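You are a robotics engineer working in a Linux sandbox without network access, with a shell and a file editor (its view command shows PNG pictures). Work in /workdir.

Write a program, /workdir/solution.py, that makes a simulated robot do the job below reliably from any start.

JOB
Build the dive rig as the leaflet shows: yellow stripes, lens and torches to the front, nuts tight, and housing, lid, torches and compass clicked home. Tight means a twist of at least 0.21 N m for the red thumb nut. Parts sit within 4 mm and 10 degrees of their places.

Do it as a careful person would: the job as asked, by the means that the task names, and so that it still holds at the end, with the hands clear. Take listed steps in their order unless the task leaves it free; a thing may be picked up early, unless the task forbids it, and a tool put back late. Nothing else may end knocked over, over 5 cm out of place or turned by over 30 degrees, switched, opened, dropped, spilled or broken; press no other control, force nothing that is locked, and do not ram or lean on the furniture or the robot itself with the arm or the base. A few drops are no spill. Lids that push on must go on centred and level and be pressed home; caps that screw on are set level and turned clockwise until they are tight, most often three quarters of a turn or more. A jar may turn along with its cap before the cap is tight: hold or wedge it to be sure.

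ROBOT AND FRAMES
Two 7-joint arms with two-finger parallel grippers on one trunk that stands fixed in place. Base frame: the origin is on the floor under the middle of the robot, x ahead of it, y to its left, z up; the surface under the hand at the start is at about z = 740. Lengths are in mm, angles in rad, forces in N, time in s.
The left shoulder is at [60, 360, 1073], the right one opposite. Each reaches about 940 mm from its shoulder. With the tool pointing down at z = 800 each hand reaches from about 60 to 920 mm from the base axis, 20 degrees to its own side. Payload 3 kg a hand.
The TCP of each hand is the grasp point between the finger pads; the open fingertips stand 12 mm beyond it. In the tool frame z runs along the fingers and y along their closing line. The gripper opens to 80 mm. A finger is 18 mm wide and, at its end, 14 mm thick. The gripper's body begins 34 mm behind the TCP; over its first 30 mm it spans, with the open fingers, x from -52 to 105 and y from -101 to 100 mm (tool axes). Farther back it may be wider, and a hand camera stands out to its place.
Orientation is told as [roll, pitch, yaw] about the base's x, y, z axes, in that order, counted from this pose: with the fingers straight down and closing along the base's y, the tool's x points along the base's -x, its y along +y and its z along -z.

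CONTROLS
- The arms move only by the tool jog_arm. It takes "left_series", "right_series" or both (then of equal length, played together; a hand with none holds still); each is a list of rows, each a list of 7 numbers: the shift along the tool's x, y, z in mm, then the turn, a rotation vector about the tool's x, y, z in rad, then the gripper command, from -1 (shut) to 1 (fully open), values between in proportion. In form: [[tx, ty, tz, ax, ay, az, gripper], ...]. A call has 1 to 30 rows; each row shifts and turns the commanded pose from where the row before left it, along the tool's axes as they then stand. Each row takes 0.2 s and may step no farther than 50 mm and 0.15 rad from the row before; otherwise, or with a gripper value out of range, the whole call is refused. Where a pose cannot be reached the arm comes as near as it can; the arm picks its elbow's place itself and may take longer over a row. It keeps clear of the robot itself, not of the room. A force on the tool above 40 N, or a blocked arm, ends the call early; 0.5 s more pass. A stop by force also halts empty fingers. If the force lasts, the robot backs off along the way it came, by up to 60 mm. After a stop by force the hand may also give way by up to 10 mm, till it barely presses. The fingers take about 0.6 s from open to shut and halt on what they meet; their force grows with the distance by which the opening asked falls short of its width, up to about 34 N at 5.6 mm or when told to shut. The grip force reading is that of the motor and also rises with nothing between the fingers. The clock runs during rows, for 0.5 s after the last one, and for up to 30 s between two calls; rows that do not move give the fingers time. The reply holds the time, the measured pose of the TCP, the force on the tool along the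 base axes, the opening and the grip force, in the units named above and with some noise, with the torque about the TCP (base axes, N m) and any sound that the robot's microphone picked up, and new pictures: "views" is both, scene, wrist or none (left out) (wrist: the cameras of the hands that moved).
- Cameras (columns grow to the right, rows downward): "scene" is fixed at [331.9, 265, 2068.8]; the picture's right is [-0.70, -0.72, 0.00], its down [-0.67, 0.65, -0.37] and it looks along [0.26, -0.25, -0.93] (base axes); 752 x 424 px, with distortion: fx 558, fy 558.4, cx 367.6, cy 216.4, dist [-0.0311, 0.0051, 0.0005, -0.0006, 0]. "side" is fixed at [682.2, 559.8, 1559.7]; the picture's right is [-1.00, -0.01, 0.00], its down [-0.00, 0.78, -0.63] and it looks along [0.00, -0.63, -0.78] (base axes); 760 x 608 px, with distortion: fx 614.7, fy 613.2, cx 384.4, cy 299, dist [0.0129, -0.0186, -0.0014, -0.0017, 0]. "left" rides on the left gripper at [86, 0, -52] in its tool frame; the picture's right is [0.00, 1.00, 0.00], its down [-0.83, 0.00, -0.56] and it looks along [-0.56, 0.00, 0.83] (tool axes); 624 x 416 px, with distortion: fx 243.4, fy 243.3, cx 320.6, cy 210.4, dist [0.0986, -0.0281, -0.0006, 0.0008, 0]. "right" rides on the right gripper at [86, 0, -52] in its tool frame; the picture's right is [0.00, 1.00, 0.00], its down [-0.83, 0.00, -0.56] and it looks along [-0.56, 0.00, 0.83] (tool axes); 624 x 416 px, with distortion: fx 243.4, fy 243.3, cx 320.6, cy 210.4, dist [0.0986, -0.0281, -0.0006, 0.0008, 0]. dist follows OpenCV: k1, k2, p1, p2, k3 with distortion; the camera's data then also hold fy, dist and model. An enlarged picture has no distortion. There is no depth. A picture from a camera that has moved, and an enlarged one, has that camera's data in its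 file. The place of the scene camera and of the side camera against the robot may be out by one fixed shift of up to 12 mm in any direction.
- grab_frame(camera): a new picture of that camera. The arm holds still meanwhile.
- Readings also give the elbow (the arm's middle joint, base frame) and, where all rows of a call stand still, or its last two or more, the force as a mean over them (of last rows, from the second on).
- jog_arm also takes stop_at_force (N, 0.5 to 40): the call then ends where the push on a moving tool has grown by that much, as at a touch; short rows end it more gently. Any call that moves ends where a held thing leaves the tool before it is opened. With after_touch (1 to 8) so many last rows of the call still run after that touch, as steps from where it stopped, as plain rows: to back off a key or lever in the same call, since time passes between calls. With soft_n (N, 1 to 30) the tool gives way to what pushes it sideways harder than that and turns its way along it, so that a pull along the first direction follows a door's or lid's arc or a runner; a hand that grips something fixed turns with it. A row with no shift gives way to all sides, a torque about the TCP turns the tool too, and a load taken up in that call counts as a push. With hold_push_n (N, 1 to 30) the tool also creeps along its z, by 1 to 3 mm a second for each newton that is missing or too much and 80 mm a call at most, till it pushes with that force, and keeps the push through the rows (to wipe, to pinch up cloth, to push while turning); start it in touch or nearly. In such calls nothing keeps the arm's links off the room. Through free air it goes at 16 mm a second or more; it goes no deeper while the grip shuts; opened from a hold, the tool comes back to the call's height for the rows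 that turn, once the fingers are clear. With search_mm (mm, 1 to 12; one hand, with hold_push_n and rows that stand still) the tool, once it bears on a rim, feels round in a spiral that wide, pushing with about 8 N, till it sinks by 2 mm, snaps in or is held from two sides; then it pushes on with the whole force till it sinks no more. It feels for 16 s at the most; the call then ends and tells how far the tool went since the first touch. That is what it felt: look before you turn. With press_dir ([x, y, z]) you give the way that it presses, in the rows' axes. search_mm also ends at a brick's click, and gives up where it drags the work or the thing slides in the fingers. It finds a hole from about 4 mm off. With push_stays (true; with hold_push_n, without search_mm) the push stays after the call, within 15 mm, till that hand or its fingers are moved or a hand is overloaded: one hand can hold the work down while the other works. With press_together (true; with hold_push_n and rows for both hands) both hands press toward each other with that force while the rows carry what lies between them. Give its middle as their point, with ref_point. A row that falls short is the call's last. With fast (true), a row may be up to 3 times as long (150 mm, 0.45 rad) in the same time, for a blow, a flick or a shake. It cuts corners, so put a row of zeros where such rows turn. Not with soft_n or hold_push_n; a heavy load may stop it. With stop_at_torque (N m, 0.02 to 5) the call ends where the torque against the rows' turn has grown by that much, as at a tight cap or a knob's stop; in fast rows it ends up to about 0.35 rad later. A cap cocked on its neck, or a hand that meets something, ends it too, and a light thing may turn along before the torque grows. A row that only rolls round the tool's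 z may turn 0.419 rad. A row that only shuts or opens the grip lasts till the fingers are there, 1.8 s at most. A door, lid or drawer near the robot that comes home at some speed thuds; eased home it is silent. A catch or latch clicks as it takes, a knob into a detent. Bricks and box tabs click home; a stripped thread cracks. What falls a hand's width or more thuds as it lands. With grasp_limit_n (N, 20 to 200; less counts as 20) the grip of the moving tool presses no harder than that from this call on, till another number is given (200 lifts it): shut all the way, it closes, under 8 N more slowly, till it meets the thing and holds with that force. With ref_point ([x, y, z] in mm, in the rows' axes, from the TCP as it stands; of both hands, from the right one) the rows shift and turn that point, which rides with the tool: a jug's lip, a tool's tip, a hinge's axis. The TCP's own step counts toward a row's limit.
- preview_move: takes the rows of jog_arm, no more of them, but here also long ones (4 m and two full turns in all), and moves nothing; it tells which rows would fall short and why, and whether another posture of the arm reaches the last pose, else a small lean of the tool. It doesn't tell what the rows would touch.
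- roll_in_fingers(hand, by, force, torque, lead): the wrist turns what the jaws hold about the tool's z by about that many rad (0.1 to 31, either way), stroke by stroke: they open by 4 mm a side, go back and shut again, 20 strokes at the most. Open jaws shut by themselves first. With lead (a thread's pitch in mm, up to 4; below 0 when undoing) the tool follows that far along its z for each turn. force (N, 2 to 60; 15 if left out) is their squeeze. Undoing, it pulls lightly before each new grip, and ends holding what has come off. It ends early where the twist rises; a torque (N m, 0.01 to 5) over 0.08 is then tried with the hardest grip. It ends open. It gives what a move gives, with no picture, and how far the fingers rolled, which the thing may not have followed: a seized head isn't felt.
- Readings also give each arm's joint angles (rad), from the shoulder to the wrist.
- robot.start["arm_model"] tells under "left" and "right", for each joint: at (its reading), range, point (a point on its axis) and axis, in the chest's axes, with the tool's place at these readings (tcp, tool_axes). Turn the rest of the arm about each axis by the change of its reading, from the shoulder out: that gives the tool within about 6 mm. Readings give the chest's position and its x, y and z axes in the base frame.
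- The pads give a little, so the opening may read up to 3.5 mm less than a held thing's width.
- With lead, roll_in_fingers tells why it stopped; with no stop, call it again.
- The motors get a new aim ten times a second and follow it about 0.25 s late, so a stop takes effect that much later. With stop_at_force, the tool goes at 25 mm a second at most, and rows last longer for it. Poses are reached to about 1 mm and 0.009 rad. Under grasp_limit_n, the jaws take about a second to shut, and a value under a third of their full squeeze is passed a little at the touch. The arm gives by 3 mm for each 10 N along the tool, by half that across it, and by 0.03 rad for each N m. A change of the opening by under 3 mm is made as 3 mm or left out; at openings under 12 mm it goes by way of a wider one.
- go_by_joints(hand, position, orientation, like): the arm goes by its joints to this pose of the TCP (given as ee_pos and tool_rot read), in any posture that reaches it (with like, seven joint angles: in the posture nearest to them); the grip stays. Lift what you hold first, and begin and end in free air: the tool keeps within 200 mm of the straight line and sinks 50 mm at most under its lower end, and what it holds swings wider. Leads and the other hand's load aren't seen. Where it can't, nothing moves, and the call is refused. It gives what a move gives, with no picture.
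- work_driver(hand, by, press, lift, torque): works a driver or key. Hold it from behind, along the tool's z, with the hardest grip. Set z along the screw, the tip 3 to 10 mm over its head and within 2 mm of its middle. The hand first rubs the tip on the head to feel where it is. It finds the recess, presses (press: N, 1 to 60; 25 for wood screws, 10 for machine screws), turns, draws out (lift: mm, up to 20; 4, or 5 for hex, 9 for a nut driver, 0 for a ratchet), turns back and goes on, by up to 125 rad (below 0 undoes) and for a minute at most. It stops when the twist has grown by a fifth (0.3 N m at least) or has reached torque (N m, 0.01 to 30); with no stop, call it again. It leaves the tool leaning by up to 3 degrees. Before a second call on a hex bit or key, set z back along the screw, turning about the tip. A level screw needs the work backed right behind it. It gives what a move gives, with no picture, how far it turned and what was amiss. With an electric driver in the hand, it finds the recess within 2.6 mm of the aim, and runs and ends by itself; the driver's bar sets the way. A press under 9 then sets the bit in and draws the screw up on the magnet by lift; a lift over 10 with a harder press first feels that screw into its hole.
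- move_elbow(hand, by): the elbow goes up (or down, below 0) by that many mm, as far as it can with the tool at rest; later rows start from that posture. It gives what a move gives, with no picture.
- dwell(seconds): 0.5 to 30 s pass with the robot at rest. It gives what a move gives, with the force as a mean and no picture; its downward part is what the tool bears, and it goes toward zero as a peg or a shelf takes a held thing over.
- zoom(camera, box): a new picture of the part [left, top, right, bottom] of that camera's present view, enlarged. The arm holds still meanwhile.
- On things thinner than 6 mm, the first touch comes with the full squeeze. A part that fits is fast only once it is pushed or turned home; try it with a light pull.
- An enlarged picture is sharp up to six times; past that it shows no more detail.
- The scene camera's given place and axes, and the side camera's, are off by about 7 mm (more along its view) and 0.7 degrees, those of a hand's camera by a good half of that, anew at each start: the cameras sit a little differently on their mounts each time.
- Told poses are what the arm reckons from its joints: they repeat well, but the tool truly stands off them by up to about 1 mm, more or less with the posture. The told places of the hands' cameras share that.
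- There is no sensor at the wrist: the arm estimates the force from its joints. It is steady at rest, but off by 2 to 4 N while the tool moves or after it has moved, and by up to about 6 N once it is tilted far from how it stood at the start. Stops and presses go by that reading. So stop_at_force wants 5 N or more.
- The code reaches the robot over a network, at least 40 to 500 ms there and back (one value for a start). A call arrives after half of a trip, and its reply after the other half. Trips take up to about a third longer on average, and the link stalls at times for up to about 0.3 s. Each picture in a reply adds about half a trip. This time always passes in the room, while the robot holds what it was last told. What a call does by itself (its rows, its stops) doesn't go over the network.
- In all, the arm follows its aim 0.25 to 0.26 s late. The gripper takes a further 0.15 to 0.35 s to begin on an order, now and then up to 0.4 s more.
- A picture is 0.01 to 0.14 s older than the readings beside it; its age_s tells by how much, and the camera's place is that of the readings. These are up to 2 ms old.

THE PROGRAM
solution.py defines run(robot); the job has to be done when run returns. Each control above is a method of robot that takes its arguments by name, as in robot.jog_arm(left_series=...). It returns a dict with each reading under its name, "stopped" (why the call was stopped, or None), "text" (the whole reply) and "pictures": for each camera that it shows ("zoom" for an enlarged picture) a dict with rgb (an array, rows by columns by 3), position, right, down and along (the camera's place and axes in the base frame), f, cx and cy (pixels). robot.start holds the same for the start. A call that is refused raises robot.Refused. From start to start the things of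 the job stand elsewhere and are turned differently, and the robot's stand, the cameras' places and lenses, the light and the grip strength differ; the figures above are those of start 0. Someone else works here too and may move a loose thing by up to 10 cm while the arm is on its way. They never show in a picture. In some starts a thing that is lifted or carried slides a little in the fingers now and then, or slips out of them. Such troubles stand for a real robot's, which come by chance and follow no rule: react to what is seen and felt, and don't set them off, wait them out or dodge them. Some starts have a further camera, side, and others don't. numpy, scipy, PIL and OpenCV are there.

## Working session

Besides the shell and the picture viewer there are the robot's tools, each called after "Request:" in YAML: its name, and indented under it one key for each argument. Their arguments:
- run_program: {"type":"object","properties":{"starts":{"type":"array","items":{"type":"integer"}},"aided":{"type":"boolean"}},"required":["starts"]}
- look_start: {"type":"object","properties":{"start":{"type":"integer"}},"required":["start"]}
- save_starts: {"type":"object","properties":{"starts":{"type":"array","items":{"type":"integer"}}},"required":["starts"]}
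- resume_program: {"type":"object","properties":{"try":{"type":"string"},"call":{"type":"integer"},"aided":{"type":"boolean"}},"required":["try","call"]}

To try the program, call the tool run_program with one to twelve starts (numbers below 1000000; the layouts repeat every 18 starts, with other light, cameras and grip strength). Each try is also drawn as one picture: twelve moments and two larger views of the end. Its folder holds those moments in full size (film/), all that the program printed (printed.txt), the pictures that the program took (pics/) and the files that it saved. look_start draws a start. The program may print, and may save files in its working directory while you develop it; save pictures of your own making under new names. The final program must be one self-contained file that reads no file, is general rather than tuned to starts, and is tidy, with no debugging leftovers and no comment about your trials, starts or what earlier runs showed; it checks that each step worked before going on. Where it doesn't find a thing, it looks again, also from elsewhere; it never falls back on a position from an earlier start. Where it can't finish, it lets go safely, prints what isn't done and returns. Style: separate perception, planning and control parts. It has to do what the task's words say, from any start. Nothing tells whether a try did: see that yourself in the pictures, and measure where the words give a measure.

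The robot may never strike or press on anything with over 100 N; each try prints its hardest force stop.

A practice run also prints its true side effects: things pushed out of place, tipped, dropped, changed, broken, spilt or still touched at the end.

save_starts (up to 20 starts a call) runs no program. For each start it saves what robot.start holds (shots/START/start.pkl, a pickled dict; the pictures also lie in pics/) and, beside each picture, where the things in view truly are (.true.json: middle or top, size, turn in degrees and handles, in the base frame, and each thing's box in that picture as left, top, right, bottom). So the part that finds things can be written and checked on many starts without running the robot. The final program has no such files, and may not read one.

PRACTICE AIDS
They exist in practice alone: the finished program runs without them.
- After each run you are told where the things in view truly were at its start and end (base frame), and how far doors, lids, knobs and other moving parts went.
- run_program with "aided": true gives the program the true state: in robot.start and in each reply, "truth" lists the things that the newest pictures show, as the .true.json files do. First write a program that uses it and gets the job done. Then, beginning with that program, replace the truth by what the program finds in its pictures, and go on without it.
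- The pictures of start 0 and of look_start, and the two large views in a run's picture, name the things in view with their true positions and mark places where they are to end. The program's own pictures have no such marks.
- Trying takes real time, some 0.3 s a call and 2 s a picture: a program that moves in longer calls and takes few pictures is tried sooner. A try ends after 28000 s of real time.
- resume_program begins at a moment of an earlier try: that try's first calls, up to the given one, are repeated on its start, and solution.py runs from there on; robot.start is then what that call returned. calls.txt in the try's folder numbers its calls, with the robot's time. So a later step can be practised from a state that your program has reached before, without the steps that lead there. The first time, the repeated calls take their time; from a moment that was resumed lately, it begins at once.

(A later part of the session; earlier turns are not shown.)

```bash
cd /workdir && ls src tmp | head -150 && grep -n "swings_out" -n src/*.py && cat src/40_reach.py
```

```text
src:
00_head.py
10_geometry.py
20_shapes.py
21_parts.py
22_hand.py
23_kinds.py
30_view.py
31_fit.py
32_find.py
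32z_tumble.py
33_scene.py
40_reach.py
41_grasps.py
42_steps.py
50_arm.py
60_job.py

tmp:
a.png
a.txt
a0.txt
a1.txt
b.png
b.txt
ba.pkl
balls.png
base_exp.py
build.py
c.png
c103.png
cal0.pkl
cal0b.pkl
calshots.pkl
compass.pkl
dev.py
dims.py
e1.py
e2.py
e3.py
e4.py
e5.py
e6.py
e7.py
e8.py
ed.py
end038.png
ends.png
ends.py
exp2.py
fallen.pkl
final_030.py
final_037.py
final_038.py
final_040.py
fx.pkl
hooks.py
lev1.pkl
lev2.pkl
lint.py
m1.png
m2.png
mont.py
needle.pkl
new19.txt
old
old19.txt
probe69.png
probe84.png
readings.pkl
readings44.pkl
readings45.pkl
scene0.pkl
scene1.pkl
scene11.pkl
scene12.pkl
scene14.pkl
scene16.pkl
scene17.pkl
scene2.pkl
scene4.pkl
scene8.pkl
scene9.pkl
src_017
src_019
src_020
src_024
src_026
src_028
src_030
src_036
src_037
src_038
src_040
t1.py
t10.py
t11.py
t12.py
t13.py
t14.py
t15.py
t16.py
t17.py
t18.py
t19.py
t2.py
t20.py
t21.py
t22.py
t23.py
t24.py
t25.py
t26.py
t27.py
t28.py
t29.py
t3.py
t30.py
t31.py
t32.py
t33.py
t34.py
t35.py
t36.py
t37.py
t38.py
t39.py
t4.py
t40.py
t41.py
t42.py
t43.py
t44.py
t45.py
t46.py
t47.py
t48.py
t49.py
t5.py
t50.py
t51.py
t52.py
t6.py
t60.py
t61.py
t62.py
t63.py
t64.py
t65.py
t66.py
src/40_reach.py:53:    def swings_out(self, angles, tools):
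src/60_job.py:57:        swings, high = arm.linkage.swings_out(arm.read("joint angles"), tools), tools[:, 2, 3] > TABLE + 220


# ----------------------------------------------------------------------------
# Planning: what an arm reaches, and what the hand would touch
# ----------------------------------------------------------------------------

class Linkage:
    """An arm's joints, for telling which tool poses it reaches with the elbow up.

    shunned lists the poses that the arm has failed to reach all the same.
    """

    def __init__(self, model, chest):
        self.rest = np.array(model["at"])
        self.low, self.high = np.array(model["range"]).T
        self.points = apply(chest, model["point"])
        self.axes = unit(np.array(model["axis"]) @ chest[:3, :3].T)
        self.tcp = apply(chest, model["tcp"])
        self.tool_axes = np.array(model["tool_axes"]) @ chest[:3, :3].T
        self.side = np.sign(self.points[0, 1])
        self.roll_sign = np.sign(self.axes[6] @ self.tool_axes[2])
        self.shunned = []

    def _chain(self, angles):
        """The tool's place and axes, and each joint's axis and point, for many postures."""
        R, shift, axes, points = np.tile(np.eye(3), (len(angles), 1, 1)), 0.0, [], []
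        for k, turn in enumerate((angles - self.rest).T):
            axes.append(R @ self.axes[k])
            points.append(R @ self.points[k] + shift)
            R = R @ Rotation.from_rotvec(turn[:, None] * self.axes[k]).as_matrix()
            shift = points[-1] - R @ self.points[k]
        return R @ self.tcp + shift, R @ self.tool_axes.T, np.stack(axes, 1), np.stack(points, 1)

    def postures(self, tools):
        """Joint angles for each tool pose, and by how many mm they miss it."""
        angles = np.tile(self.rest * [1, 1, 0, 1, 0, 1, 1], (len(tools), 1))
        freedom = np.array([1, 1, 0.15, 1, 1, 1, 0])
        for _ in range(22):
            tcp, R, axes, points = self._chain(angles)
            miss = np.c_[tools[:, :3, 3] - tcp, 200 * (tools[:, :3, 2] - R[:, :, 2])]
            J = np.concatenate([np.cross(axes, tcp[:, None] - points),
                                200 * np.cross(axes, R[:, None, :, 2])], axis=2) * freedom[:, None]
            step = np.linalg.solve(J @ J.swapaxes(1, 2) + 100 * np.eye(7), J @ miss[..., None])[..., 0]
            angles = angles + freedom * step / np.maximum(np.abs(step).max(axis=1, keepdims=True) / 0.3, 1)
        roll = np.arctan2((tools[:, :3, 0] * R[:, :, 1]).sum(axis=1), (tools[:, :3, 0] * R[:, :, 0]).sum(axis=1))
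        middle = (self.low[6] + self.high[6]) / 2
        angles[:, 6] = middle + wrap(angles[:, 6] + self.roll_sign * roll - middle)
        return angles, norm(miss, axis=1)

    def elbow(self, tool):
        return self._chain(self.postures(tool[None])[0])[3][0, 3]

    def swings_out(self, angles, tools):
        """For each tool pose, whether a straight way there from these angles puts the elbow out to the side.

        On such a way the first joint hardly turns, and the third one makes up for it.
        """
        lagging = self.postures(tools)[0]
        lag = angles[0] - lagging[:, 0]
        lagging[:, :3] = np.c_[lagging[:, 0] + lag, lagging[:, 1] / np.maximum(np.cos(lag), 0.5), lagging[:, 2] - lag]
        return self.side * (self._chain(lagging)[3][:, 3, 1] - self.points[0, 1]) > 45

    def balls(self, angles):
        """The middles of balls that take in the forearm and the wrist, which bulges towards the other arm."""
        _, _, axes, points = self._chain(angles)
        back, aside = np.array([[0, 0], [0, 75], [70, 70], [140, 50], [210, 0], [280, 0], [384, 0]]).T[..., None]
        return points[:, None, 5] + self.side * (back * axes[:, None, 4] - aside * axes[:, None, 5])

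    def strain(self, tools, relief):
        """A cost for each tool pose: 0 where it is easy, infinite where it is out of reach."""
        angles, miss = self.postures(tools)
        margin = np.minimum(angles - self.low, self.high - angles).min(axis=1)
        balls = self.balls(angles)
        beside = np.minimum(balls[..., 1].min(axis=1) - relief.BALL, (tools[:, 1] @ hand_corners().T).min(axis=1))
        room = np.minimum(beside - relief.wall, -relief.ball_lack(balls))
        across = -self.side * tools[:, 1, 3]
        cost = (2 * ramp(angles[:, 3], 1.1, 0.65) + 2 * ramp(margin, 0.5, 0.15) + ramp(across, -100, 200)
                + 2 * ramp(room, 60, 15))
        for T in self.shunned:
            alike = (tools[:, :3, :3] * T[:3, :3]).sum(axis=(1, 2)) > 1 + 2 * np.cos(0.45)
            cost += 8 * (alike & (norm(tools[:, :2, 3] - T[:2, 3], axis=1) < 70))
        return np.where((miss < 1) & (angles[:, 3] > 0.65) & (margin > 0.15) & (across < 200) & (room > 15),
                        cost, np.inf)

    def roll_room(self, angles):
        """How far the tool can still turn about its own axis in the positive sense."""
        return self.high[6] - angles[6] if self.roll_sign > 0 else angles[6] - self.low[6]

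    def turn_to(self, start, angles, goal):
        """The change of yaw from one tool pose to another that keeps the wrist in its range."""
        bearing = [np.arctan2(*(T[:2, 3] - self.points[0, :2])[::-1]) for T in (start, goal)]
        wrist = self.postures(goal[None])[0][0, 6] - angles[6]
        likely = bearing[1] - bearing[0] + np.sign(self.axes[6, 2]) * wrist
        return likely + wrap(bearings(goal)[3] - bearings(start)[3] - likely)


def tool_at(x, y, z, yaw=0.0, pitch=0.0, roll=0.0):
    return pose(x, y, z, yaw, pitch, roll) @ TOOL_DOWN


def tilt(tools):
    """How far tools lean from pointing straight down."""
    return np.arccos(np.clip(-tools[..., 2, 2], -1, 1))


def bearings(tool):
    """A tool's place, its yaw if it were put upright, and the turns about x and y that lean it."""
    swing = unit(np.cross(-UP, tool[:3, 2])) * tilt(tool)
    return np.r_[tool[:3, 3], heading(twist(np.r_[0, 0, 0, -swing]) @ tool @ TOOL_DOWN), swing[:2]]


def from_bearings(numbers):
    return nudged(tool_at(*numbers[:4]), np.r_[0, 0, 0, numbers[4:], 0])


class Relief:
    """The height of what stands on the table, on a grid of millimetres.

    Each layer has a wider margin round things than the one before. The hand
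    comes and goes straight up and down, so it is clear where it is above them.
    """
    CORNER, SIZE = np.array([150, -850]), np.array([1000, 1700])
    CLUTTER, BALL = 85.0, 65.0

    def __init__(self, scene, but=(), closest=1.5):
        margins = (closest, 3, 6, 12)
        top = np.zeros(self.SIZE, np.float32)
        for shape, T in scene.bodies(but) + [f.body for f in scene.fixtures]:
            points = apply(T, shape.skin)
            points = points[points[:, 2] > TABLE + TRAY_FLOOR + 0.5]
            np.maximum.at(top, self.cells(points), points[:, 2])
        top = cv2.morphologyEx(top, cv2.MORPH_CLOSE, np.ones((5, 5), np.uint8))
        self.layers = []
        for before, margin in zip((0,) + margins, margins):
            width = 2 * (int(margin + 0.5) - int(before + 0.5)) + 1
            top = cv2.dilate(top, cv2.getStructuringElement(cv2.MORPH_ELLIPSE, (width, width)))
            self.layers.append(top + margin / 2)
        self.floor = np.full(self.SIZE, TABLE, np.float32)
        sides = []
        for tray in scene.fixtures[:2]:
            rim = apply(tray.pose, np.c_[outline(tray.kind.shape.high[:2], 0, 1)[0], np.zeros(8)])
            cv2.fillConvexPoly(self.floor, np.int32(self.cells(rim))[::-1].T.copy(), TABLE + TRAY_FLOOR)
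            sides.extend(self.cells(rim)[1])
        for beyond in (np.s_[:, :min(sides) - 15], np.s_[:, max(sides) + 15:]):
            for layer in self.layers[2:]:
                layer[beyond] = np.maximum(layer[beyond], TABLE + self.CLUTTER)
        self.wall = scene.table[0][1]

    @cached_property
    def ball_heights(self):
        """How low the middle of a ball can come, on a grid of centimetres."""
        coarse = np.maximum(self.layers[-1], TABLE).reshape(-1, 10, self.SIZE[1] // 10, 10).max(axis=(1, 3))
        rise = self.BALL ** 2 - 100.0 * (np.mgrid[-6:7, -6:7] ** 2).sum(axis=0)
        return grey_dilation(coarse, footprint=rise > 0, structure=np.sqrt(np.maximum(rise, 0)))

    def ball_lack(self, balls):
        """How far each row of balls would have to rise to be clear."""
        x, y = self.cells(balls.reshape(-1, 3))
        return (self.ball_heights[x // 10, y // 10].reshape(balls.shape[:2]) - balls[..., 2]).max(axis=1)

    def cells(self, points):
        return tuple(np.clip(np.rint(points[:, :2] - self.CORNER).astype(int), 0, self.SIZE - 1).T)

    def lack(self, points, over_floor):
        """For each layer, how far these points would have to rise to be clear."""
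        cells = self.cells(points)
        floor = (self.floor[cells] + over_floor - points[:, 2]).max()
        return np.array([max((layer[cells] - points[:, 2]).max(), floor) for layer in self.layers])

    def hand_lack(self, tool, opening):
        """The lack of the fingers and that of the rest of the hand."""
        return np.array([self.lack(apply(tool, finger_points(opening)), 1.0),
                         self.lack(apply(tool, hand_points()), 6.0)])

    @staticmethod
    def crowding(lack):
        """The cost of the margins that the hand does not keep."""
        weights = np.array([[np.inf, 2.0, 0.8, 0.3], [np.inf, 4.0, 1.5, 0.6]])
        return float(weights[lack > 1e-3].sum())

    def cruise(self, way, linkage, opening, load):
        """The least heights of the TCP at which arm, hand and load pass over things along a way."""
        points = np.concatenate([finger_points(opening)[::3], hand_points()[::2], load])
        lack = np.maximum([self.lack(apply(T, points), 15.0)[-1] for T in way],
                          self.ball_lack(linkage.balls(linkage.postures(way)[0])))
        return way[:, 2, 3] + lack + 12
```

```bash
cd /workdir && sed -n 1,140p src/60_job.py
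```

```text
# ----------------------------------------------------------------------------
# Control: moving about and looking
# ----------------------------------------------------------------------------

class Workplace:
    """Both arms and the scene that they work in."""
    SURVEY_BOX = [125, 60, 515, 320]

    def __init__(self, robot):
        self.link = Link(robot)
        self.arms = [Arm(self.link, side) for side in ("left", "right")]
        self.scene = Scene()
        self.chance = np.random.default_rng(0)

    def other(self, arm):
        return self.arms[arm is self.arms[0]]

    def travel(self, arm, goal):
        """Get the other arm out of the way, and go to the goal or to a safe height above it."""
        other = self.other(arm)
        if other.linkage.side * other.tool[1, 3] < 380 and not self.scene.hands:
            self.park(other)
        if arm.is_cramped:
            self.park(arm)
        self.cross(arm, goal)

    def cross(self, arm, goal):
        """Rise, and cross over all that is in the way; a load goes slowly and stays low."""
        start, stride, slope = (arm.tool, 28, 0.8) if arm.load else (arm.tool, 45, 0.0)
        course, length = arm.sweep(start, goal, stride)
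        marks = np.linspace(0, 1, int(length / 10) + 2)
        heights = np.full(len(marks), TABLE + 200)
        if self.scene.fixtures:
            load = apply(arm.in_hand, arm.load.kind.shape.shell[::3]) if arm.load else np.zeros((0, 3))
            tools = np.array([course(mark) for mark in marks])
            heights = Relief(self.scene, [arm.load]).cruise(tools, arm.linkage, round(arm.width), load)
        if arm.load:
            heights[[0, -1]] = np.maximum(heights[[0, -1]], [start[2, 3], goal[2, 3]])
        heights = (heights - slope * np.maximum(length * np.abs(marks[:, None] - marks) - 25, 0)).max(axis=1)
        if not arm.load:
            heights = np.maximum(heights, np.interp(marks, [0, 1], [start[2, 3], goal[2, 3]]))
        if heights[0] > start[2, 3] + 2:
            way = arm.line(raised(start, heights[0] - start[2, 3]), stride=stride)
        else:
            way = []
        for share in eased(length, stride):
            T = course(share)
            way.append(raised(T, np.interp(share, marks, heights) - T[2, 3]))
        self.pass_along(arm, way)

    @staticmethod
    def pass_along(arm, way):
        """Follow a way, but end it by the joints where the elbow would swing out, for a wall may be there."""
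        tools = np.array(way)
        swings, high = arm.linkage.swings_out(arm.read("joint angles"), tools), tools[:, 2, 3] > TABLE + 220
        if swings[-1] and high[-1] and not arm.load:
            arm.go(way[:np.argmax(high & np.r_[swings[1:], True]) + 1])
            arm.go_by_joints(way[-1])
        else:
            arm.go(way)
            arm.lift_elbow()

    def park(self, arm):
        """Bring an arm to its own side, high over the table and in its easy posture."""
        home = tool_at(420, arm.linkage.side * 400, TABLE + 320)
        if arm.is_cramped:
            arm.follow(arm.line(raised(arm.tool, home[2, 3] - arm.tool[2, 3])))
        else:
            self.cross(arm, home)
        if arm.tool[2, 3] < TABLE + 260:
            raise Trouble(f"the {arm.side} arm does not get up")
        arm.unwind(home)

    def survey(self):
        """Calibrate the cameras and find the trays and the things."""
        wide, close = [], []
        for arm in self.arms:
            for y in (330, 110):
                self.travel(arm, tool_at(610, arm.linkage.side * y, TABLE + 340, pitch=0.22))
                if arm.mount is CAMERA_MOUNT:
                    arm.calibrate()
                wide.append(arm.wide_view())
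                close.append(arm.zoomed_view(self.SURVEY_BOX))
            if arm.mount is CAMERA_MOUNT:
                raise Trouble(f"the {arm.side} camera does not show the fingers")
        if not self.scene.find_fixtures(wide):
            raise Trouble("the trays were not found")
        for views in (close, wide):
            self.scene.find(views, KINDS.values())
        middle = pose(*np.mean(self.scene.table, axis=0), TABLE)
        self.scene.lost = [Thing(kind, middle) for kind in KINDS.values() for _ in range(self.scene.missing(kind))]

    def hover(self, arm, x, y, height):
        """Bring a hand's camera over a spot of the table, or as near to it as is easy."""
        spots = np.linspace([max(x, 370), y], [520, arm.linkage.side * 250], 30)
        tools = np.array([tool_at(*spot, TABLE + height, pitch=0.25) for spot in spots])
        self.travel(arm, tools[np.argmax(arm.linkage.strain(tools, Relief(self.scene)) < 2.2)])
        if arm.asked < WIDEST:
            arm.set_fingers(WIDEST)

    def nearer_arm(self, point):
        return self.arms[bool(point[1] < 0)]

    def examine(self, kind, suspect):
        """Look closely at a suspect from all sides. Tells whether it is a thing of this kind."""
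        arm, (x, y, _), views = self.nearer_arm(suspect.middle), suspect.middle, []
        ends = suspect.view.on_plane(np.tile(suspect.pixel, (2, 1)), np.array([TABLE, suspect.top + 15]))
        box = (np.r_[ends, [suspect.middle]][:, None] + kind.shape.radius * np.r_[np.eye(3), -np.eye(3)]).reshape(-1, 3)
        for dx, dy in ((20, 90), (120, 0), (20, -90)):
            self.hover(arm, x + dx, y + dy, 230 + max(suspect.top - TABLE - 100, 0))
            views.append(arm.view_of(box))
        return self.scene.find_fallen(views, kind, suspect)

    def search(self, kind, near):
        """Look from place after place, nearest first, for a thing of this kind with any side up."""
        (low, high), examined = self.scene.table, []
        spots = list(product(self.scene.bench[0, 3] + np.array([-40, 130, 290]),
                             np.linspace(low[1] + 200, high[1] - 150, 5)))
        for spot in [near[:2] + [20, 0], *sorted(spots, key=lambda spot: norm(spot - near[:2]))]:
            arm = self.nearer_arm(spot)
            self.hover(arm, *(spot + self.chance.uniform(-20, 20, 2)), 260)
            fresh = [suspect for suspect in self.scene.suspects(arm.wide_view(), kind, near)
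                     if sum(norm((suspect.middle - place)[:2]) < 40 for place in examined) < 2]
            for suspect in fresh[:2]:
                examined.append(suspect.middle)
                if self.examine(kind, suspect):
                    return True
        return False

    def search_lost(self):
        """Look for each thing that has been lost sight of, and at the rig, which may have moved with it."""
        for base in self.scene.named("base", mounted=True) if self.scene.lost else ():
            arm = self.nearer_arm(self.scene.lost[-1].middle)
            self.hover(arm, *base.middle[:2] + self.chance.uniform([30, -40], [90, 40]), 290)
            self.follow_rig([arm.wide_view()])
        while self.scene.lost:
            thing = self.scene.lost[-1]
            if self.scene.missing(thing.kind):
```

```bash
cd /workdir && sed -n 140,700p src/60_job.py
```

```text
            if self.scene.missing(thing.kind):
                self.search(thing.kind, thing.middle)
            self.scene.lost.pop()

    def follow_rig(self, views):
        scene = self.scene
        if not (scene.follow_rig(views) or scene.follow_rig(views, 4) or scene.find_rig(views[0])):
            raise Trouble("the rig is not where it was")


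# ----------------------------------------------------------------------------
# Control: taking things and setting them down
# ----------------------------------------------------------------------------

class Handler(Workplace):
    """Moves loose things about."""
    HOVER = 70.0

    def approach(self, plan):
        """Bring the open fingers round a thing. Tells whether it was still where the plan has it."""
        arm, thing, expected = plan.arm, plan.thing, plan.grip
        self.travel(arm, raised(expected, self.HOVER))
        arm.set_fingers(plan.pick.opening + 30)
        if not self.scene.confirm_round([arm.wide_view()], thing):
            self.scene.lose(thing)
            return False
        lack = Relief(self.scene, but=[thing]).hand_lack(plan.grip, plan.pick.opening)
        TRACE("take", thing.kind.name, arm.side, bearings(plan.grip).round(2), plan.pick.opening, lack[:, 0].round(1))
        if not is_near(expected, plan.grip, 8, 0.4) or lack[:, 0].max() > 1.5:
            return False
        arm.set_fingers(plan.pick.opening)
        if not arm.feel(raised(plan.grip, 22)):
            expected = plan.grip
            if not (self.scene.confirm([arm.wide_view()], thing) and is_near(expected, plan.grip, 5, 0.4)):
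                thing.failed.append(expected)
                arm.go(arm.line(raised(arm.tool, self.HOVER)))
                return False
            arm.feel(plan.grip, slow=10)
        if gap_between(arm.tool, plan.grip) > 2.5:
            raise Trouble(f"the hand met something on its way to the {thing.kind.name}")
        return True

    def take(self, plan):
        """Pick a thing up. Tells whether it was still where the plan has it."""
        arm, thing = plan.arm, plan.thing
        try:
            if not self.approach(plan):
                return False
            free = arm.push
            arm.set_fingers(arm.SHUT)
            TRACE("gripped", arm.width, (arm.tool[:3, 3] - plan.grip[:3, 3]).round(1))
            if not plan.grasp.least < arm.width < plan.grasp.width + 1.5:
                raise Trouble(f"the fingers missed the {thing.kind.name}")
        except Trouble:
            thing.failed.append(plan.grip)
            raise
        if self.other(arm).load is thing:
            self.let_go(self.other(arm), backward=True)
        held = inv(plan.grasp.tool)
        held[[0, 2], 3] = (inv(arm.tool) @ thing.pose @ plan.pick.turn)[[0, 2], 3]
        arm.load, arm.in_hand, arm.held_width = thing, held, arm.width
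        if arm.follow(arm.line(raised(arm.tool, 20), stride=10), rest=0):
            raise Trouble(f"the {thing.kind.name} did not come up with the hand")
        if free - arm.push > 8.5 and thing.kind.name != "base":
            arm.feel(plan.grip, force=20)
            self.scene.lose(thing)
            self.let_go(arm)
            raise Trouble(f"the {thing.kind.name} is caught on something")
        return True

    def let_go(self, arm, backward=False):
        arm.set_fingers(arm.width + Planner.LET_GO)
        arm.load = None
        arm.go(arm.line(arm.tool @ pose(z=-180) if backward else raised(arm.tool, self.HOVER), stride=25))

    def hand_over(self, giver, place, goals):
        """Hold a thing up and have the other hand take it, in a grasp that can bring it to a goal."""
        thing, taker = giver.load, self.other(giver)
        self.travel(giver, place.goal @ inv(giver.in_hand))
        self.see_hold(giver, [giver.wide_view(), giver.view_of(apply(thing.pose, thing.kind.shape.edge))])
        self.scene.hands, thing.failed = [Thing(KINDS["giving hand"], giver.tool)], []
        try:
            plan = Planner(self.scene, [taker], thing).transfer(goals)
            if not plan or not self.take(plan):
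                raise Trouble(f"the {thing.kind.name} could not be passed from hand to hand")
            return plan
        except Trouble:
            if giver.load:
                self.let_go(taker)
                self.park(taker)
            raise
        finally:
            self.scene.hands = []

    def see_hold(self, arm, views):
        """See how the thing sits in the fingers. Tells whether the pictures show it."""
        if not arm.holds:
            raise Trouble(f"the {arm.load.kind.name} has slipped out of the fingers")
        seen = self.scene.follow_held(views, arm.load, arm.tool)
        arm.in_hand = inv(arm.tool) @ arm.load.pose
        return seen

    def set_down(self, arm, place):
        """Lower the held thing till it touches the table, let go, and see how it has come to rest."""
        def above(height):
            return raised(place.goal @ inv(arm.in_hand), height)

        thing = arm.load
        self.travel(arm, above(25))
        self.see_hold(arm, [arm.wide_view()])
        if not arm.feel(above(10)):
            arm.feel(above(-3), slow=8)
        TRACE("set down", (thing.pose[:3, 3] - place.goal[:3, 3]).round(1), arm.push)
        if not arm.holds:
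            raise Trouble(f"the {thing.kind.name} has slipped out of the fingers")
        self.let_go(arm)
        thing.pose, thing.failed = place.rest, []
        if not self.scene.confirm([arm.wide_view()], thing) or lean(place.rest) > 0.01:
            self.scene.lose(thing)

    def empty_hand(self, arm):
        """Set aside what the hand holds, or take note that it is gone."""
        thing = arm.load
        if thing:
            arm.set_fingers(arm.SHUT)
        if thing and arm.holds:
            planner = Planner(self.scene, self.arms, thing)
            hanging = planner.rests([(TOOL_DOWN @ arm.in_hand, 0)])
            place = planner.place_held(arm, planner.stages[0]) or planner.place_held(arm, hanging)
            if not place:
                raise Trouble(f"there is no place to set the {thing.kind.name} down")
            self.set_down(arm, place)
        elif thing or arm.tool[2, 3] < TABLE + 200:
            self.scene.lose(thing)
            self.let_go(arm)

    def fetch(self, kind, goals):
        """Take up a thing of this kind in a grasp that can bring it to one of the goals."""
        for _ in range(10):
            self.search_lost()
            if not any(self.scene.named(kind.name) or self.search(kind, self.scene.bench[:3, 3]) for _ in range(3)):
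                raise Missing(f"no {kind.name} was found")
            things = self.scene.named(kind.name)
            things = [t for t in things if gap_between(t.pose, self.scene.bench) < 180] or things
            plan = (next_transfer(self.scene, self.arms, things, goals)
                    or Planner(self.scene, self.arms, things[0]).topple())
            if not plan:
                self.scene.lose(things[0])
                raise Trouble(f"there is no way to take the {kind.name}")
            TRACE("plan", plan.thing.kind.name, goals.has(plan.place.rest), round(plan.cost, 1), plan.place.drop, "w", plan.grasp.width)
            if not self.take(plan):
                continue
            if plan.hands_over:
                return self.hand_over(plan.arm, plan.place, goals)
            if goals.has(plan.place.rest):
                return plan
            self.set_down(plan.arm, plan.place)
        raise Trouble(f"the {kind.name} could not be taken")


# ----------------------------------------------------------------------------
# Control: putting the parts on the rig
# ----------------------------------------------------------------------------

class Insertion:
    """A held part on its way into its seat."""

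    def __init__(self, work, plan, step):
        self.work, self.scene, self.step = work, work.scene, step
        self.arm, self.part = plan.arm, plan.arm.load
        self.carrier = self.scene.named(step.carrier, mounted=True)[0]
        self.local = min(step.seat @ self.part.kind.headings,
                         key=lambda T: norm(turn_between(self.carrier.pose @ T, plan.place.goal)))
        self.drop = plan.place.drop

    @property
    def seat(self):
        return self.carrier.pose @ self.local

    def above(self, height):
        """The tool's pose when the part is that high over its seat."""
        return raised(self.seat, height) @ inv(self.arm.in_hand)

    @property
    def height(self):
        return self.arm.tool[2, 3] - self.above(0)[2, 3]

    def sight_past(self):
        """See the rig from before and behind it, past a part that hides it from straight above."""
        arm, bench, views = self.arm, self.scene.bench, []
        for side in (1, -1):
            self.work.travel(arm, shifted(self.above(self.step.entry + 25), side * 105 * bench[:3, 1]))
            for view in (arm.wide_view(), arm.view_of(apply(self.carrier.pose, self.carrier.kind.shape.edge))):
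                view.blockers.append(self.part.body)
                views.append(view)
        self.work.follow_rig(views)

    def sight(self):
        """See both the held part and the rig in the same pictures."""
        arm, edge = self.arm, self.part.kind.shape.edge
        views = [arm.wide_view(),
                 arm.view_of(np.r_[apply(self.part.pose, edge), apply(raised(self.seat, self.step.entry), edge)])]
        if not self.work.see_hold(arm, views) or norm(turn_between(self.part.pose, self.seat)) > 0.9:
            raise Trouble(f"the {self.step.part} is not in the fingers as it was")
        if not self.step.hides_rig:
            self.work.follow_rig(views)
        if self.carrier.kind.name != "base":
            self.scene.follow_carrier(views, self.carrier)

    def line_up(self):
        """Bring the part to just over where it enters, and see that the hand can follow it down."""
        arm, entry = self.arm, self.step.entry
        if self.step.hides_rig:
            self.sight_past()
        self.work.travel(arm, self.above(entry + 15))
        for _ in range(4):
            self.sight()
            miss = norm((self.part.pose[:3, 3] - self.seat[:3, 3])[:2])
            TRACE("miss", (self.above(0)[:2, 3] - arm.tool[:2, 3]).round(2), turn_between(arm.tool, self.above(0)).round(3), self.height)
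            if self.height < entry + 10 and miss < 1.2 and norm(turn_between(arm.tool, self.above(0))) < 0.025:
                break
            if miss > 3 and self.height > entry + 10:
                arm.go(arm.line(self.above(self.height)))
            arm.feel(self.above(entry + 6))
        goals = Goals(self.seat[None], self.seat[None], self.step.slide)
        place = Planner(self.scene, [arm], self.part, closest=0).place_held(arm, goals)
        TRACE("drop", self.drop, place and place.drop)
        if not place:
            raise Trouble(f"the {self.step.part} has slid too far in the fingers")
        self.drop = place.drop
        arm.feel(self.above(entry + 3))

    @property
    def is_down(self):
        if not self.arm.holds:
            raise Trouble(f"the {self.step.part} has slipped out of the fingers")
        return self.height < max(self.drop, self.step.thread) + 3.2

    def descend(self):
        """Go down to a touch, or as far as the hand can follow the part."""
        if not self.arm.feel(self.above(min(self.height, self.step.entry) - 4), slow=7):
            self.arm.feel(self.above(self.drop if self.drop > 1.5 else -2), slow=6)

    def lower(self):
        """Lower the part in; a firm push takes it over a chamfer. Tells whether it went as far as it should."""
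        arm, step = self.arm, self.step
        free, clicks = arm.push, self.work.link.clicks
        self.descend()
        TRACE("inserted", round(self.height, 1), arm.read("ft_force"), free)
        if not self.is_down:
            arm.press(18, free)
            TRACE("pushed", (arm.tool[:3, 3] - self.above(0)[:3, 3]).round(1), arm.read("ft_force"))
        if not self.is_down:
            self.descend()
        if not self.is_down:
            arm.feel_round()
            TRACE("felt", (arm.tool[:3, 3] - self.above(0)[:3, 3]).round(1), arm.read("ft_force"))
        if not self.is_down:
            return False
        for force in (30, 36) if step.clicks else ():
            if self.work.link.clicks == clicks:
                arm.press(force, free)
        return not step.clicks or self.work.link.clicks > clicks

    def carry_out(self):
        """Put the part in and let go of it."""
        for _ in range(3):
            self.line_up()
            if self.lower():
                self.arm.set_fingers(self.arm.width + Planner.LET_GO)
                self.arm.load, self.part.pose = None, raised(self.seat, self.step.thread)
                return
            self.arm.feel(self.above(self.step.entry + 15))
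        raise Trouble(f"the {self.step.part} does not go in")


class Screwing:
    """A nut on its way down its post. Each stroke is centred on it anew, or it would walk the rig round."""
    HOLD, LEAD = 18.5, 1.25

    def __init__(self, scene, arm, nut, seat):
        self.scene, self.arm, self.nut, self.level = scene, arm, nut, seat[2, 3]

    def centre(self, views):
        """Take a further picture, and bring the open fingers round the nut's axis."""
        arm = self.arm
        views.append(arm.wide_view())
        self.scene.follow_nut(views, self.nut)
        goal = tool_at(*self.nut.pose[:2, 3], self.level + self.HOLD, bearings(arm.tool)[3])
        if gap_between(arm.tool, goal) > 10 and arm.feel(goal, slow=10):
            raise Trouble("the fingers do not get round the nut")
        arm.follow([goal], rest=0)

    def stroke(self, opening, push, angle, stride, torque):
        """Take a new hold on the nut and turn it. Tells whether its twist stopped the turn."""
        arm, views = self.arm, []
        arm.set_fingers(36)
        self.centre(views)
        room = arm.linkage.roll_room(arm.read("joint angles")) - 0.35
        if room < angle:
            arm.roll(room - angle)
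            self.centre(views)
        arm.set_fingers(opening)
        if not 25 < arm.width < 32:
            raise Trouble("the nut is not between the fingers")
        arm.follow([raised(arm.tool, -push)], rest=0)
        stopped = arm.roll(angle, stride, stop_at_torque=torque)
        TRACE("stroke", angle, bool(stopped), arm.read("wrist_torque"), arm.read("ft_force"), arm.width)
        return bool(stopped)

    def tighten(self):
        return self.stroke(self.arm.SHUT, 4, 0.8, 0.05, 0.38)

    def carry_out(self):
        """Spin the nut down with a light grip, and tighten it with the hardest till it holds twice."""
        expected = (self.nut.pose[2, 3] - self.level) / self.LEAD * 2 * pi
        for left in np.arange(expected, -30, -5):
            stopped = self.stroke(28, 1, 5, 0.41, 0.45 if left > 13 else 0.25)
            self.nut.pose[2, 3] = self.level + max(left - 5, 0) * self.LEAD / (2 * pi)
            if (stopped or left < 0) and self.tighten() and self.tighten():
                self.arm.set_fingers(40)
                return
        raise Trouble("the nut does not get tight")


class Builder(Handler):
    """Builds the rig step by step, with one arm at a time."""

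    def __init__(self, robot):
        super().__init__(robot)
        self.done, self.clicked = {}, set()

    def place_base(self):
        kind, bench = KINDS["base"], self.scene.bench
        self.search_lost()
        if not any(kind.is_at(t.pose, bench, 10, 0.1) for t in self.scene.named("base")):
            plan = self.fetch(kind, Goals(bench[None], bench[None], most_tilt=0.63))
            self.set_down(plan.arm, plan.place)
        for base in self.scene.named("base"):
            base.mounted = kind.is_at(base.pose, bench, 10, 0.1)
        if not self.scene.named("base", mounted=True):
            raise Trouble("the base does not stand where it was put")

    def seat(self, step):
        return self.scene.named(step.carrier, mounted=True)[0].pose @ step.seat

    def inspect(self, arm, part, step):
        """See, from the front, that a part is home."""
        def home(T):
            return T is not None and gap_between(T, self.seat(step)) < 3 + 2 * step.clicks and lean(T) < 0.1

        self.travel(arm, tool_at(*part.middle + 70 * UP))
        views = [arm.wide_view(), arm.view_of(apply(part.pose, part.kind.shape.edge))]
        seen = self.scene.over_seat(views, part, self.seat(step), step.entry)
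        if not home(seen) and self.scene.follow_rig(views):
            seen = self.scene.over_seat(views, part, self.seat(step), step.entry)
        part.mounted = home(seen)
        if not part.mounted:
            self.scene.lose(part)
            raise Trouble(f"the {step.part} is not home")
        part.pose, self.done[step] = self.seat(step), part

    def in_seat(self, step):
        """A part that is already in its seat without having been checked there, or None."""
        kind, goal = KINDS[step.part], raised(self.seat(step), step.thread / 2)
        return next((thing for thing in self.scene.named(step.part) if step.clicks == (step in self.clicked)
                     and kind.is_at(thing.pose, goal, 3 + step.thread / 2, 0.15)), None)

    def mount(self, step):
        self.search_lost()
        part = self.in_seat(step)
        if part:
            arm = self.nearer_arm(part.middle)
            self.travel(arm, tool_at(*part.middle + 50 * UP))
        else:
            self.clicked.discard(step)
            plan = self.fetch(KINDS[step.part], step.goals(self.seat(step)))
            part, arm = plan.thing, plan.arm
            Insertion(self, plan, step).carry_out()
            if step.clicks:
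                self.clicked.add(step)
        if step.thread:
            try:
                Screwing(self.scene, arm, part, self.seat(step)).carry_out()
            except Trouble:
                self.scene.lose(part)
                raise
        arm.go(arm.line(raised(arm.tool, 45), stride=25))
        self.inspect(arm, part, step)

    def review(self):
        """See that the parts on top, which nothing holds down, are all still home."""
        for step in STEPS:
            if step.carrier == "bar":
                self.inspect(self.arms[1], self.done.pop(step), step)

    def persist(self, action, *arguments):
        """Try an action till it works, with empty hands each time."""
        for tries in range(8):
            try:
                for arm in self.arms if tries else ():
                    self.empty_hand(arm)
                return action(*arguments)
            except Missing:
                raise
            except Trouble as trouble:
                TRACE("TROUBLE", trouble)
                CHECKPOINT(self, None)
                print(f"Trying again: {trouble}.")
                last = trouble
        raise last

    def mount_all(self):
        for step in STEPS:
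            if step not in self.done:
                CHECKPOINT(self, f"{STEPS.index(step)}_{step.part}")
                self.persist(self.mount, step)

    def build(self):
        if not self.scene.fixtures:
            self.persist(self.survey)
        CHECKPOINT(self, "base")
        if not self.scene.named("base", mounted=True):
            self.persist(self.place_base)
        for _ in range(3):
            self.mount_all()
            CHECKPOINT(self, "end")
            with suppress(Trouble):
                return self.review()
        self.mount_all()

    def withdraw(self):
        """Let go of everything and take the hands away."""
        for arm in self.arms:
            for action in [self.empty_hand] * 3 + [self.park] * 2:
                with suppress(Trouble):
                    action(arm)

    def not_done(self):
        names = [step.part for step in STEPS if step not in self.done]
        return names if self.scene.named("base", mounted=True) else ["base"] + names


def run(robot):
    builder = Builder(robot)
    try:
        builder.build()
    except Trouble as trouble:
        print(f"Stopping: {trouble}.")
    finally:
        builder.withdraw()
    missing = builder.not_done()
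    print(f"Not done: {', '.join(missing)}." if missing else "The rig is built.")
```

```bash
cd /workdir && ls -t tmp/*.py | head -12 && for f in $(ls -t tmp/t*.py | head -3); do echo "== $f"; cat $f; done; cat tmp/build.py; cat tmp/ends.py; ls -t | head -30
```

```text
tmp/t75.py
tmp/t77.py
tmp/t76.py
tmp/t74.py
tmp/t73.py
tmp/t72.py
tmp/t71.py
tmp/t70.py
tmp/ends.py
tmp/final_040.py
tmp/t69.py
tmp/x_compass.py
== tmp/t75.py
import pickle,glob,os,numpy as np
out={}
for f in sorted(glob.glob('runs/*/log.pkl')):
    d=os.path.dirname(f)
    if int(os.path.basename(d)[:3])<45: continue
    try:
        st=pickle.load(open(d+'/states.pkl','rb'))
        fix=[s['fix'] for s in st.values() if s['fix']][0]
        S,L,_=pickle.load(open(f,'rb'))
    except Exception as e: print(d,'x',repr(e)[:40]); continue
    mid=(fix[0][1][:2,3]+fix[1][1][:2,3])/2
    R=[(i,n,r) for i,(n,k,r) in enumerate(L) if 'right_elbow' in r]
    out[d]=dict(mid=mid,S=S,R=[(i,n,{k:v for k,v in r.items() if k!='pictures'},L[i][1]) for i,n,r in R])
    wall=mid[1]-685
    i,n,r=min(R,key=lambda a:a[2]['right_elbow'][1])
    print(os.path.basename(d),'mid',mid.round(),'wall',round(wall),'min elbow gap',round(r['right_elbow'][1]-wall),i,n,np.round(r['right_elbow']),np.round(r['right_ee_pos']),'j3',r['right_joint angles'][2],'sh',np.round(S['arm_model']['right']['point'][1]),'LEANT' if any('leant' in a[2]['text'] for a in R) else '')
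pickle.dump(out,open('tmp/readings45.pkl','wb'))
== tmp/t77.py
import pickle,sys,numpy as np
sys.path.insert(0,'tmp')
from dev import *
o=pickle.load(open('tmp/readings44.pkl','rb'))['runs/044_start102']; S=o['S']
chest=pose(*S['chest position']); chest[:3,:3]=np.transpose(S['chest axes']); L=Linkage(S['arm_model']['right'],chest)
a=np.array([1.12,-0.05,-0.62,2.48,-0.04,0.71,0.53]); P=np.linspace([471,-133,948],[420,-400,1060],15)
print([(int(p[1]),bool(s)) for p,s in zip(P,L.swings_out(a,np.array([tool_at(*p) for p in P])))])
print(L.swings_out(np.array([-0.1,-0.57,-0.01,2.65,0,1.05,-0.1]),np.array([tool_at(420,-400,1060),tool_at(610,-330,1080,pitch=.22),tool_at(610,-110,1080,pitch=.22)])))
== tmp/t76.py
import pickle,sys,os,glob,time,numpy as np
sys.path.insert(0,'tmp')
from dev import *
np.set_printoptions(precision=3,suppress=True,linewidth=200)
def shots_of(d):
    S,L,_=pickle.load(open(d+'/log.pkl','rb')); out={}; last=S
    for n,k,r in L[:40]:
        if n=='zoom' and k['box']==[135,235,505,415]:
            h=k['camera']; p=dict(r['pictures']['zoom']); p['rgb']=cv2.imdecode(p['rgb'],1); s=out.setdefault(h,[])
            if len(s)<2: s.append((p,((60,20)[len(s)]+last[h+'_width'])/2))
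        if 'left_width' in r: last=r
    return out
if not os.path.exists('tmp/calshots.pkl'):
    A={}
    for d in sorted(glob.glob('runs/044*')+glob.glob('runs/037*')+glob.glob('runs/028*')+glob.glob('runs/024*')):
        if os.path.exists(d+'/log.pkl'):
            for h,s in shots_of(d).items(): A[d[5:],h]=s
    pickle.dump(A,open('tmp/calshots.pkl','wb'))
A=pickle.load(open('tmp/calshots.pkl','rb')); log=[]; lib.TRACE=lambda *a:log.append(a); M0=lib.CAMERA_MOUNT.copy(); rng=np.random.default_rng(1)
bad=n=0; tries=[]; errs=[]; E=[]
for key,s in A.items():
    shots=[(View(p),o) for p,o in s]; lib.CAMERA_MOUNT=M0; log.clear(); t=time.time(); M=camera_mount(shots)
    if len(log)>1 or M is None:
        print(key,'%.1fs'%(time.time()-t),None if M is None else (inv(M0)@M)[:3,3]); [print('   ',*l) for l in log[:6]]
    for _ in range(4):
        off=rng.standard_normal(3)*[2.2,2.2,4.9]*2; lib.CAMERA_MOUNT=M0.copy(); lib.CAMERA_MOUNT[:3,3]=(M@pose(*-off))[:3,3]; log.clear()
        M2=camera_mount(shots); n+=1; tries.append(len(log)); E+=[l[-1] for l in log]
        if M2 is None: bad+=1; print('  miss',key,off.round(1),max(l[-1] for l in log))
        else: errs.append((gap_between(M,M2),norm(turn_between(M,M2)),log[-1][-1]))
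errs=np.array(errs); print(n,'bad',bad,'tries',np.bincount(tries)); print(np.percentile(errs,[0,50,95,99,100],axis=0)); print(np.histogram(E,np.arange(0,1.11,.1))[0])
"""python tmp/build.py [stop=NAME] [resume=RUN:NAME] | final"""
import glob,sys,pickle,re
src='\n\n\n'.join(open(f).read().strip('\n') for f in sorted(glob.glob('/workdir/src/*.py')))+'\n'
o=dict(a.split('=') for a in sys.argv[1:] if '=' in a)
if 'final' in sys.argv:
    src=re.sub(r'(?m)^ *(TRACE|CHECKPOINT)\(.*\n','',src)
else:
    st=None
    if 'resume' in o:
        d,n=o['resume'].split(':'); s=pickle.load(open(f'/workdir/runs/{d}/states.pkl','rb'))[n]; st=pickle.dumps(s); print('resume at call',s['calls'])
    src+=open('/workdir/tmp/hooks.py').read()+(open('/workdir/tmp/'+o['extra']).read() if 'extra' in o else '')+f'STOP={o.get("stop")!r}\nRESUME={st!r}\n'
compile(src,'solution.py','exec'); open('/workdir/solution.py','w').write(src)
import glob, cv2, numpy as np, os, sys
tiles=[]
for d in sorted(glob.glob(f'/workdir/runs/{sys.argv[1]}_start*'),key=lambda d:int(d.split('start')[-1])):
    fs=sorted(glob.glob(d+'/pics/*right.png'), key=lambda f:int(os.path.basename(f).split('_')[0]))
    im=cv2.resize(cv2.imread(fs[-5])[70:330,120:520],(480,312),interpolation=cv2.INTER_CUBIC)
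    cv2.putText(im,d.split('start')[-1],(6,24),0,0.8,(0,255,255),2); tiles.append(im)
c=int(sys.argv[2]); tiles+=[tiles[0]*0]*(-len(tiles)%c)
cv2.imwrite('/workdir/tmp/ends.png',np.vstack([np.hstack(tiles[k:k+c]) for k in range(0,len(tiles),c)]))
tmp
runs
solution.py
src
shots
pics
start0
```

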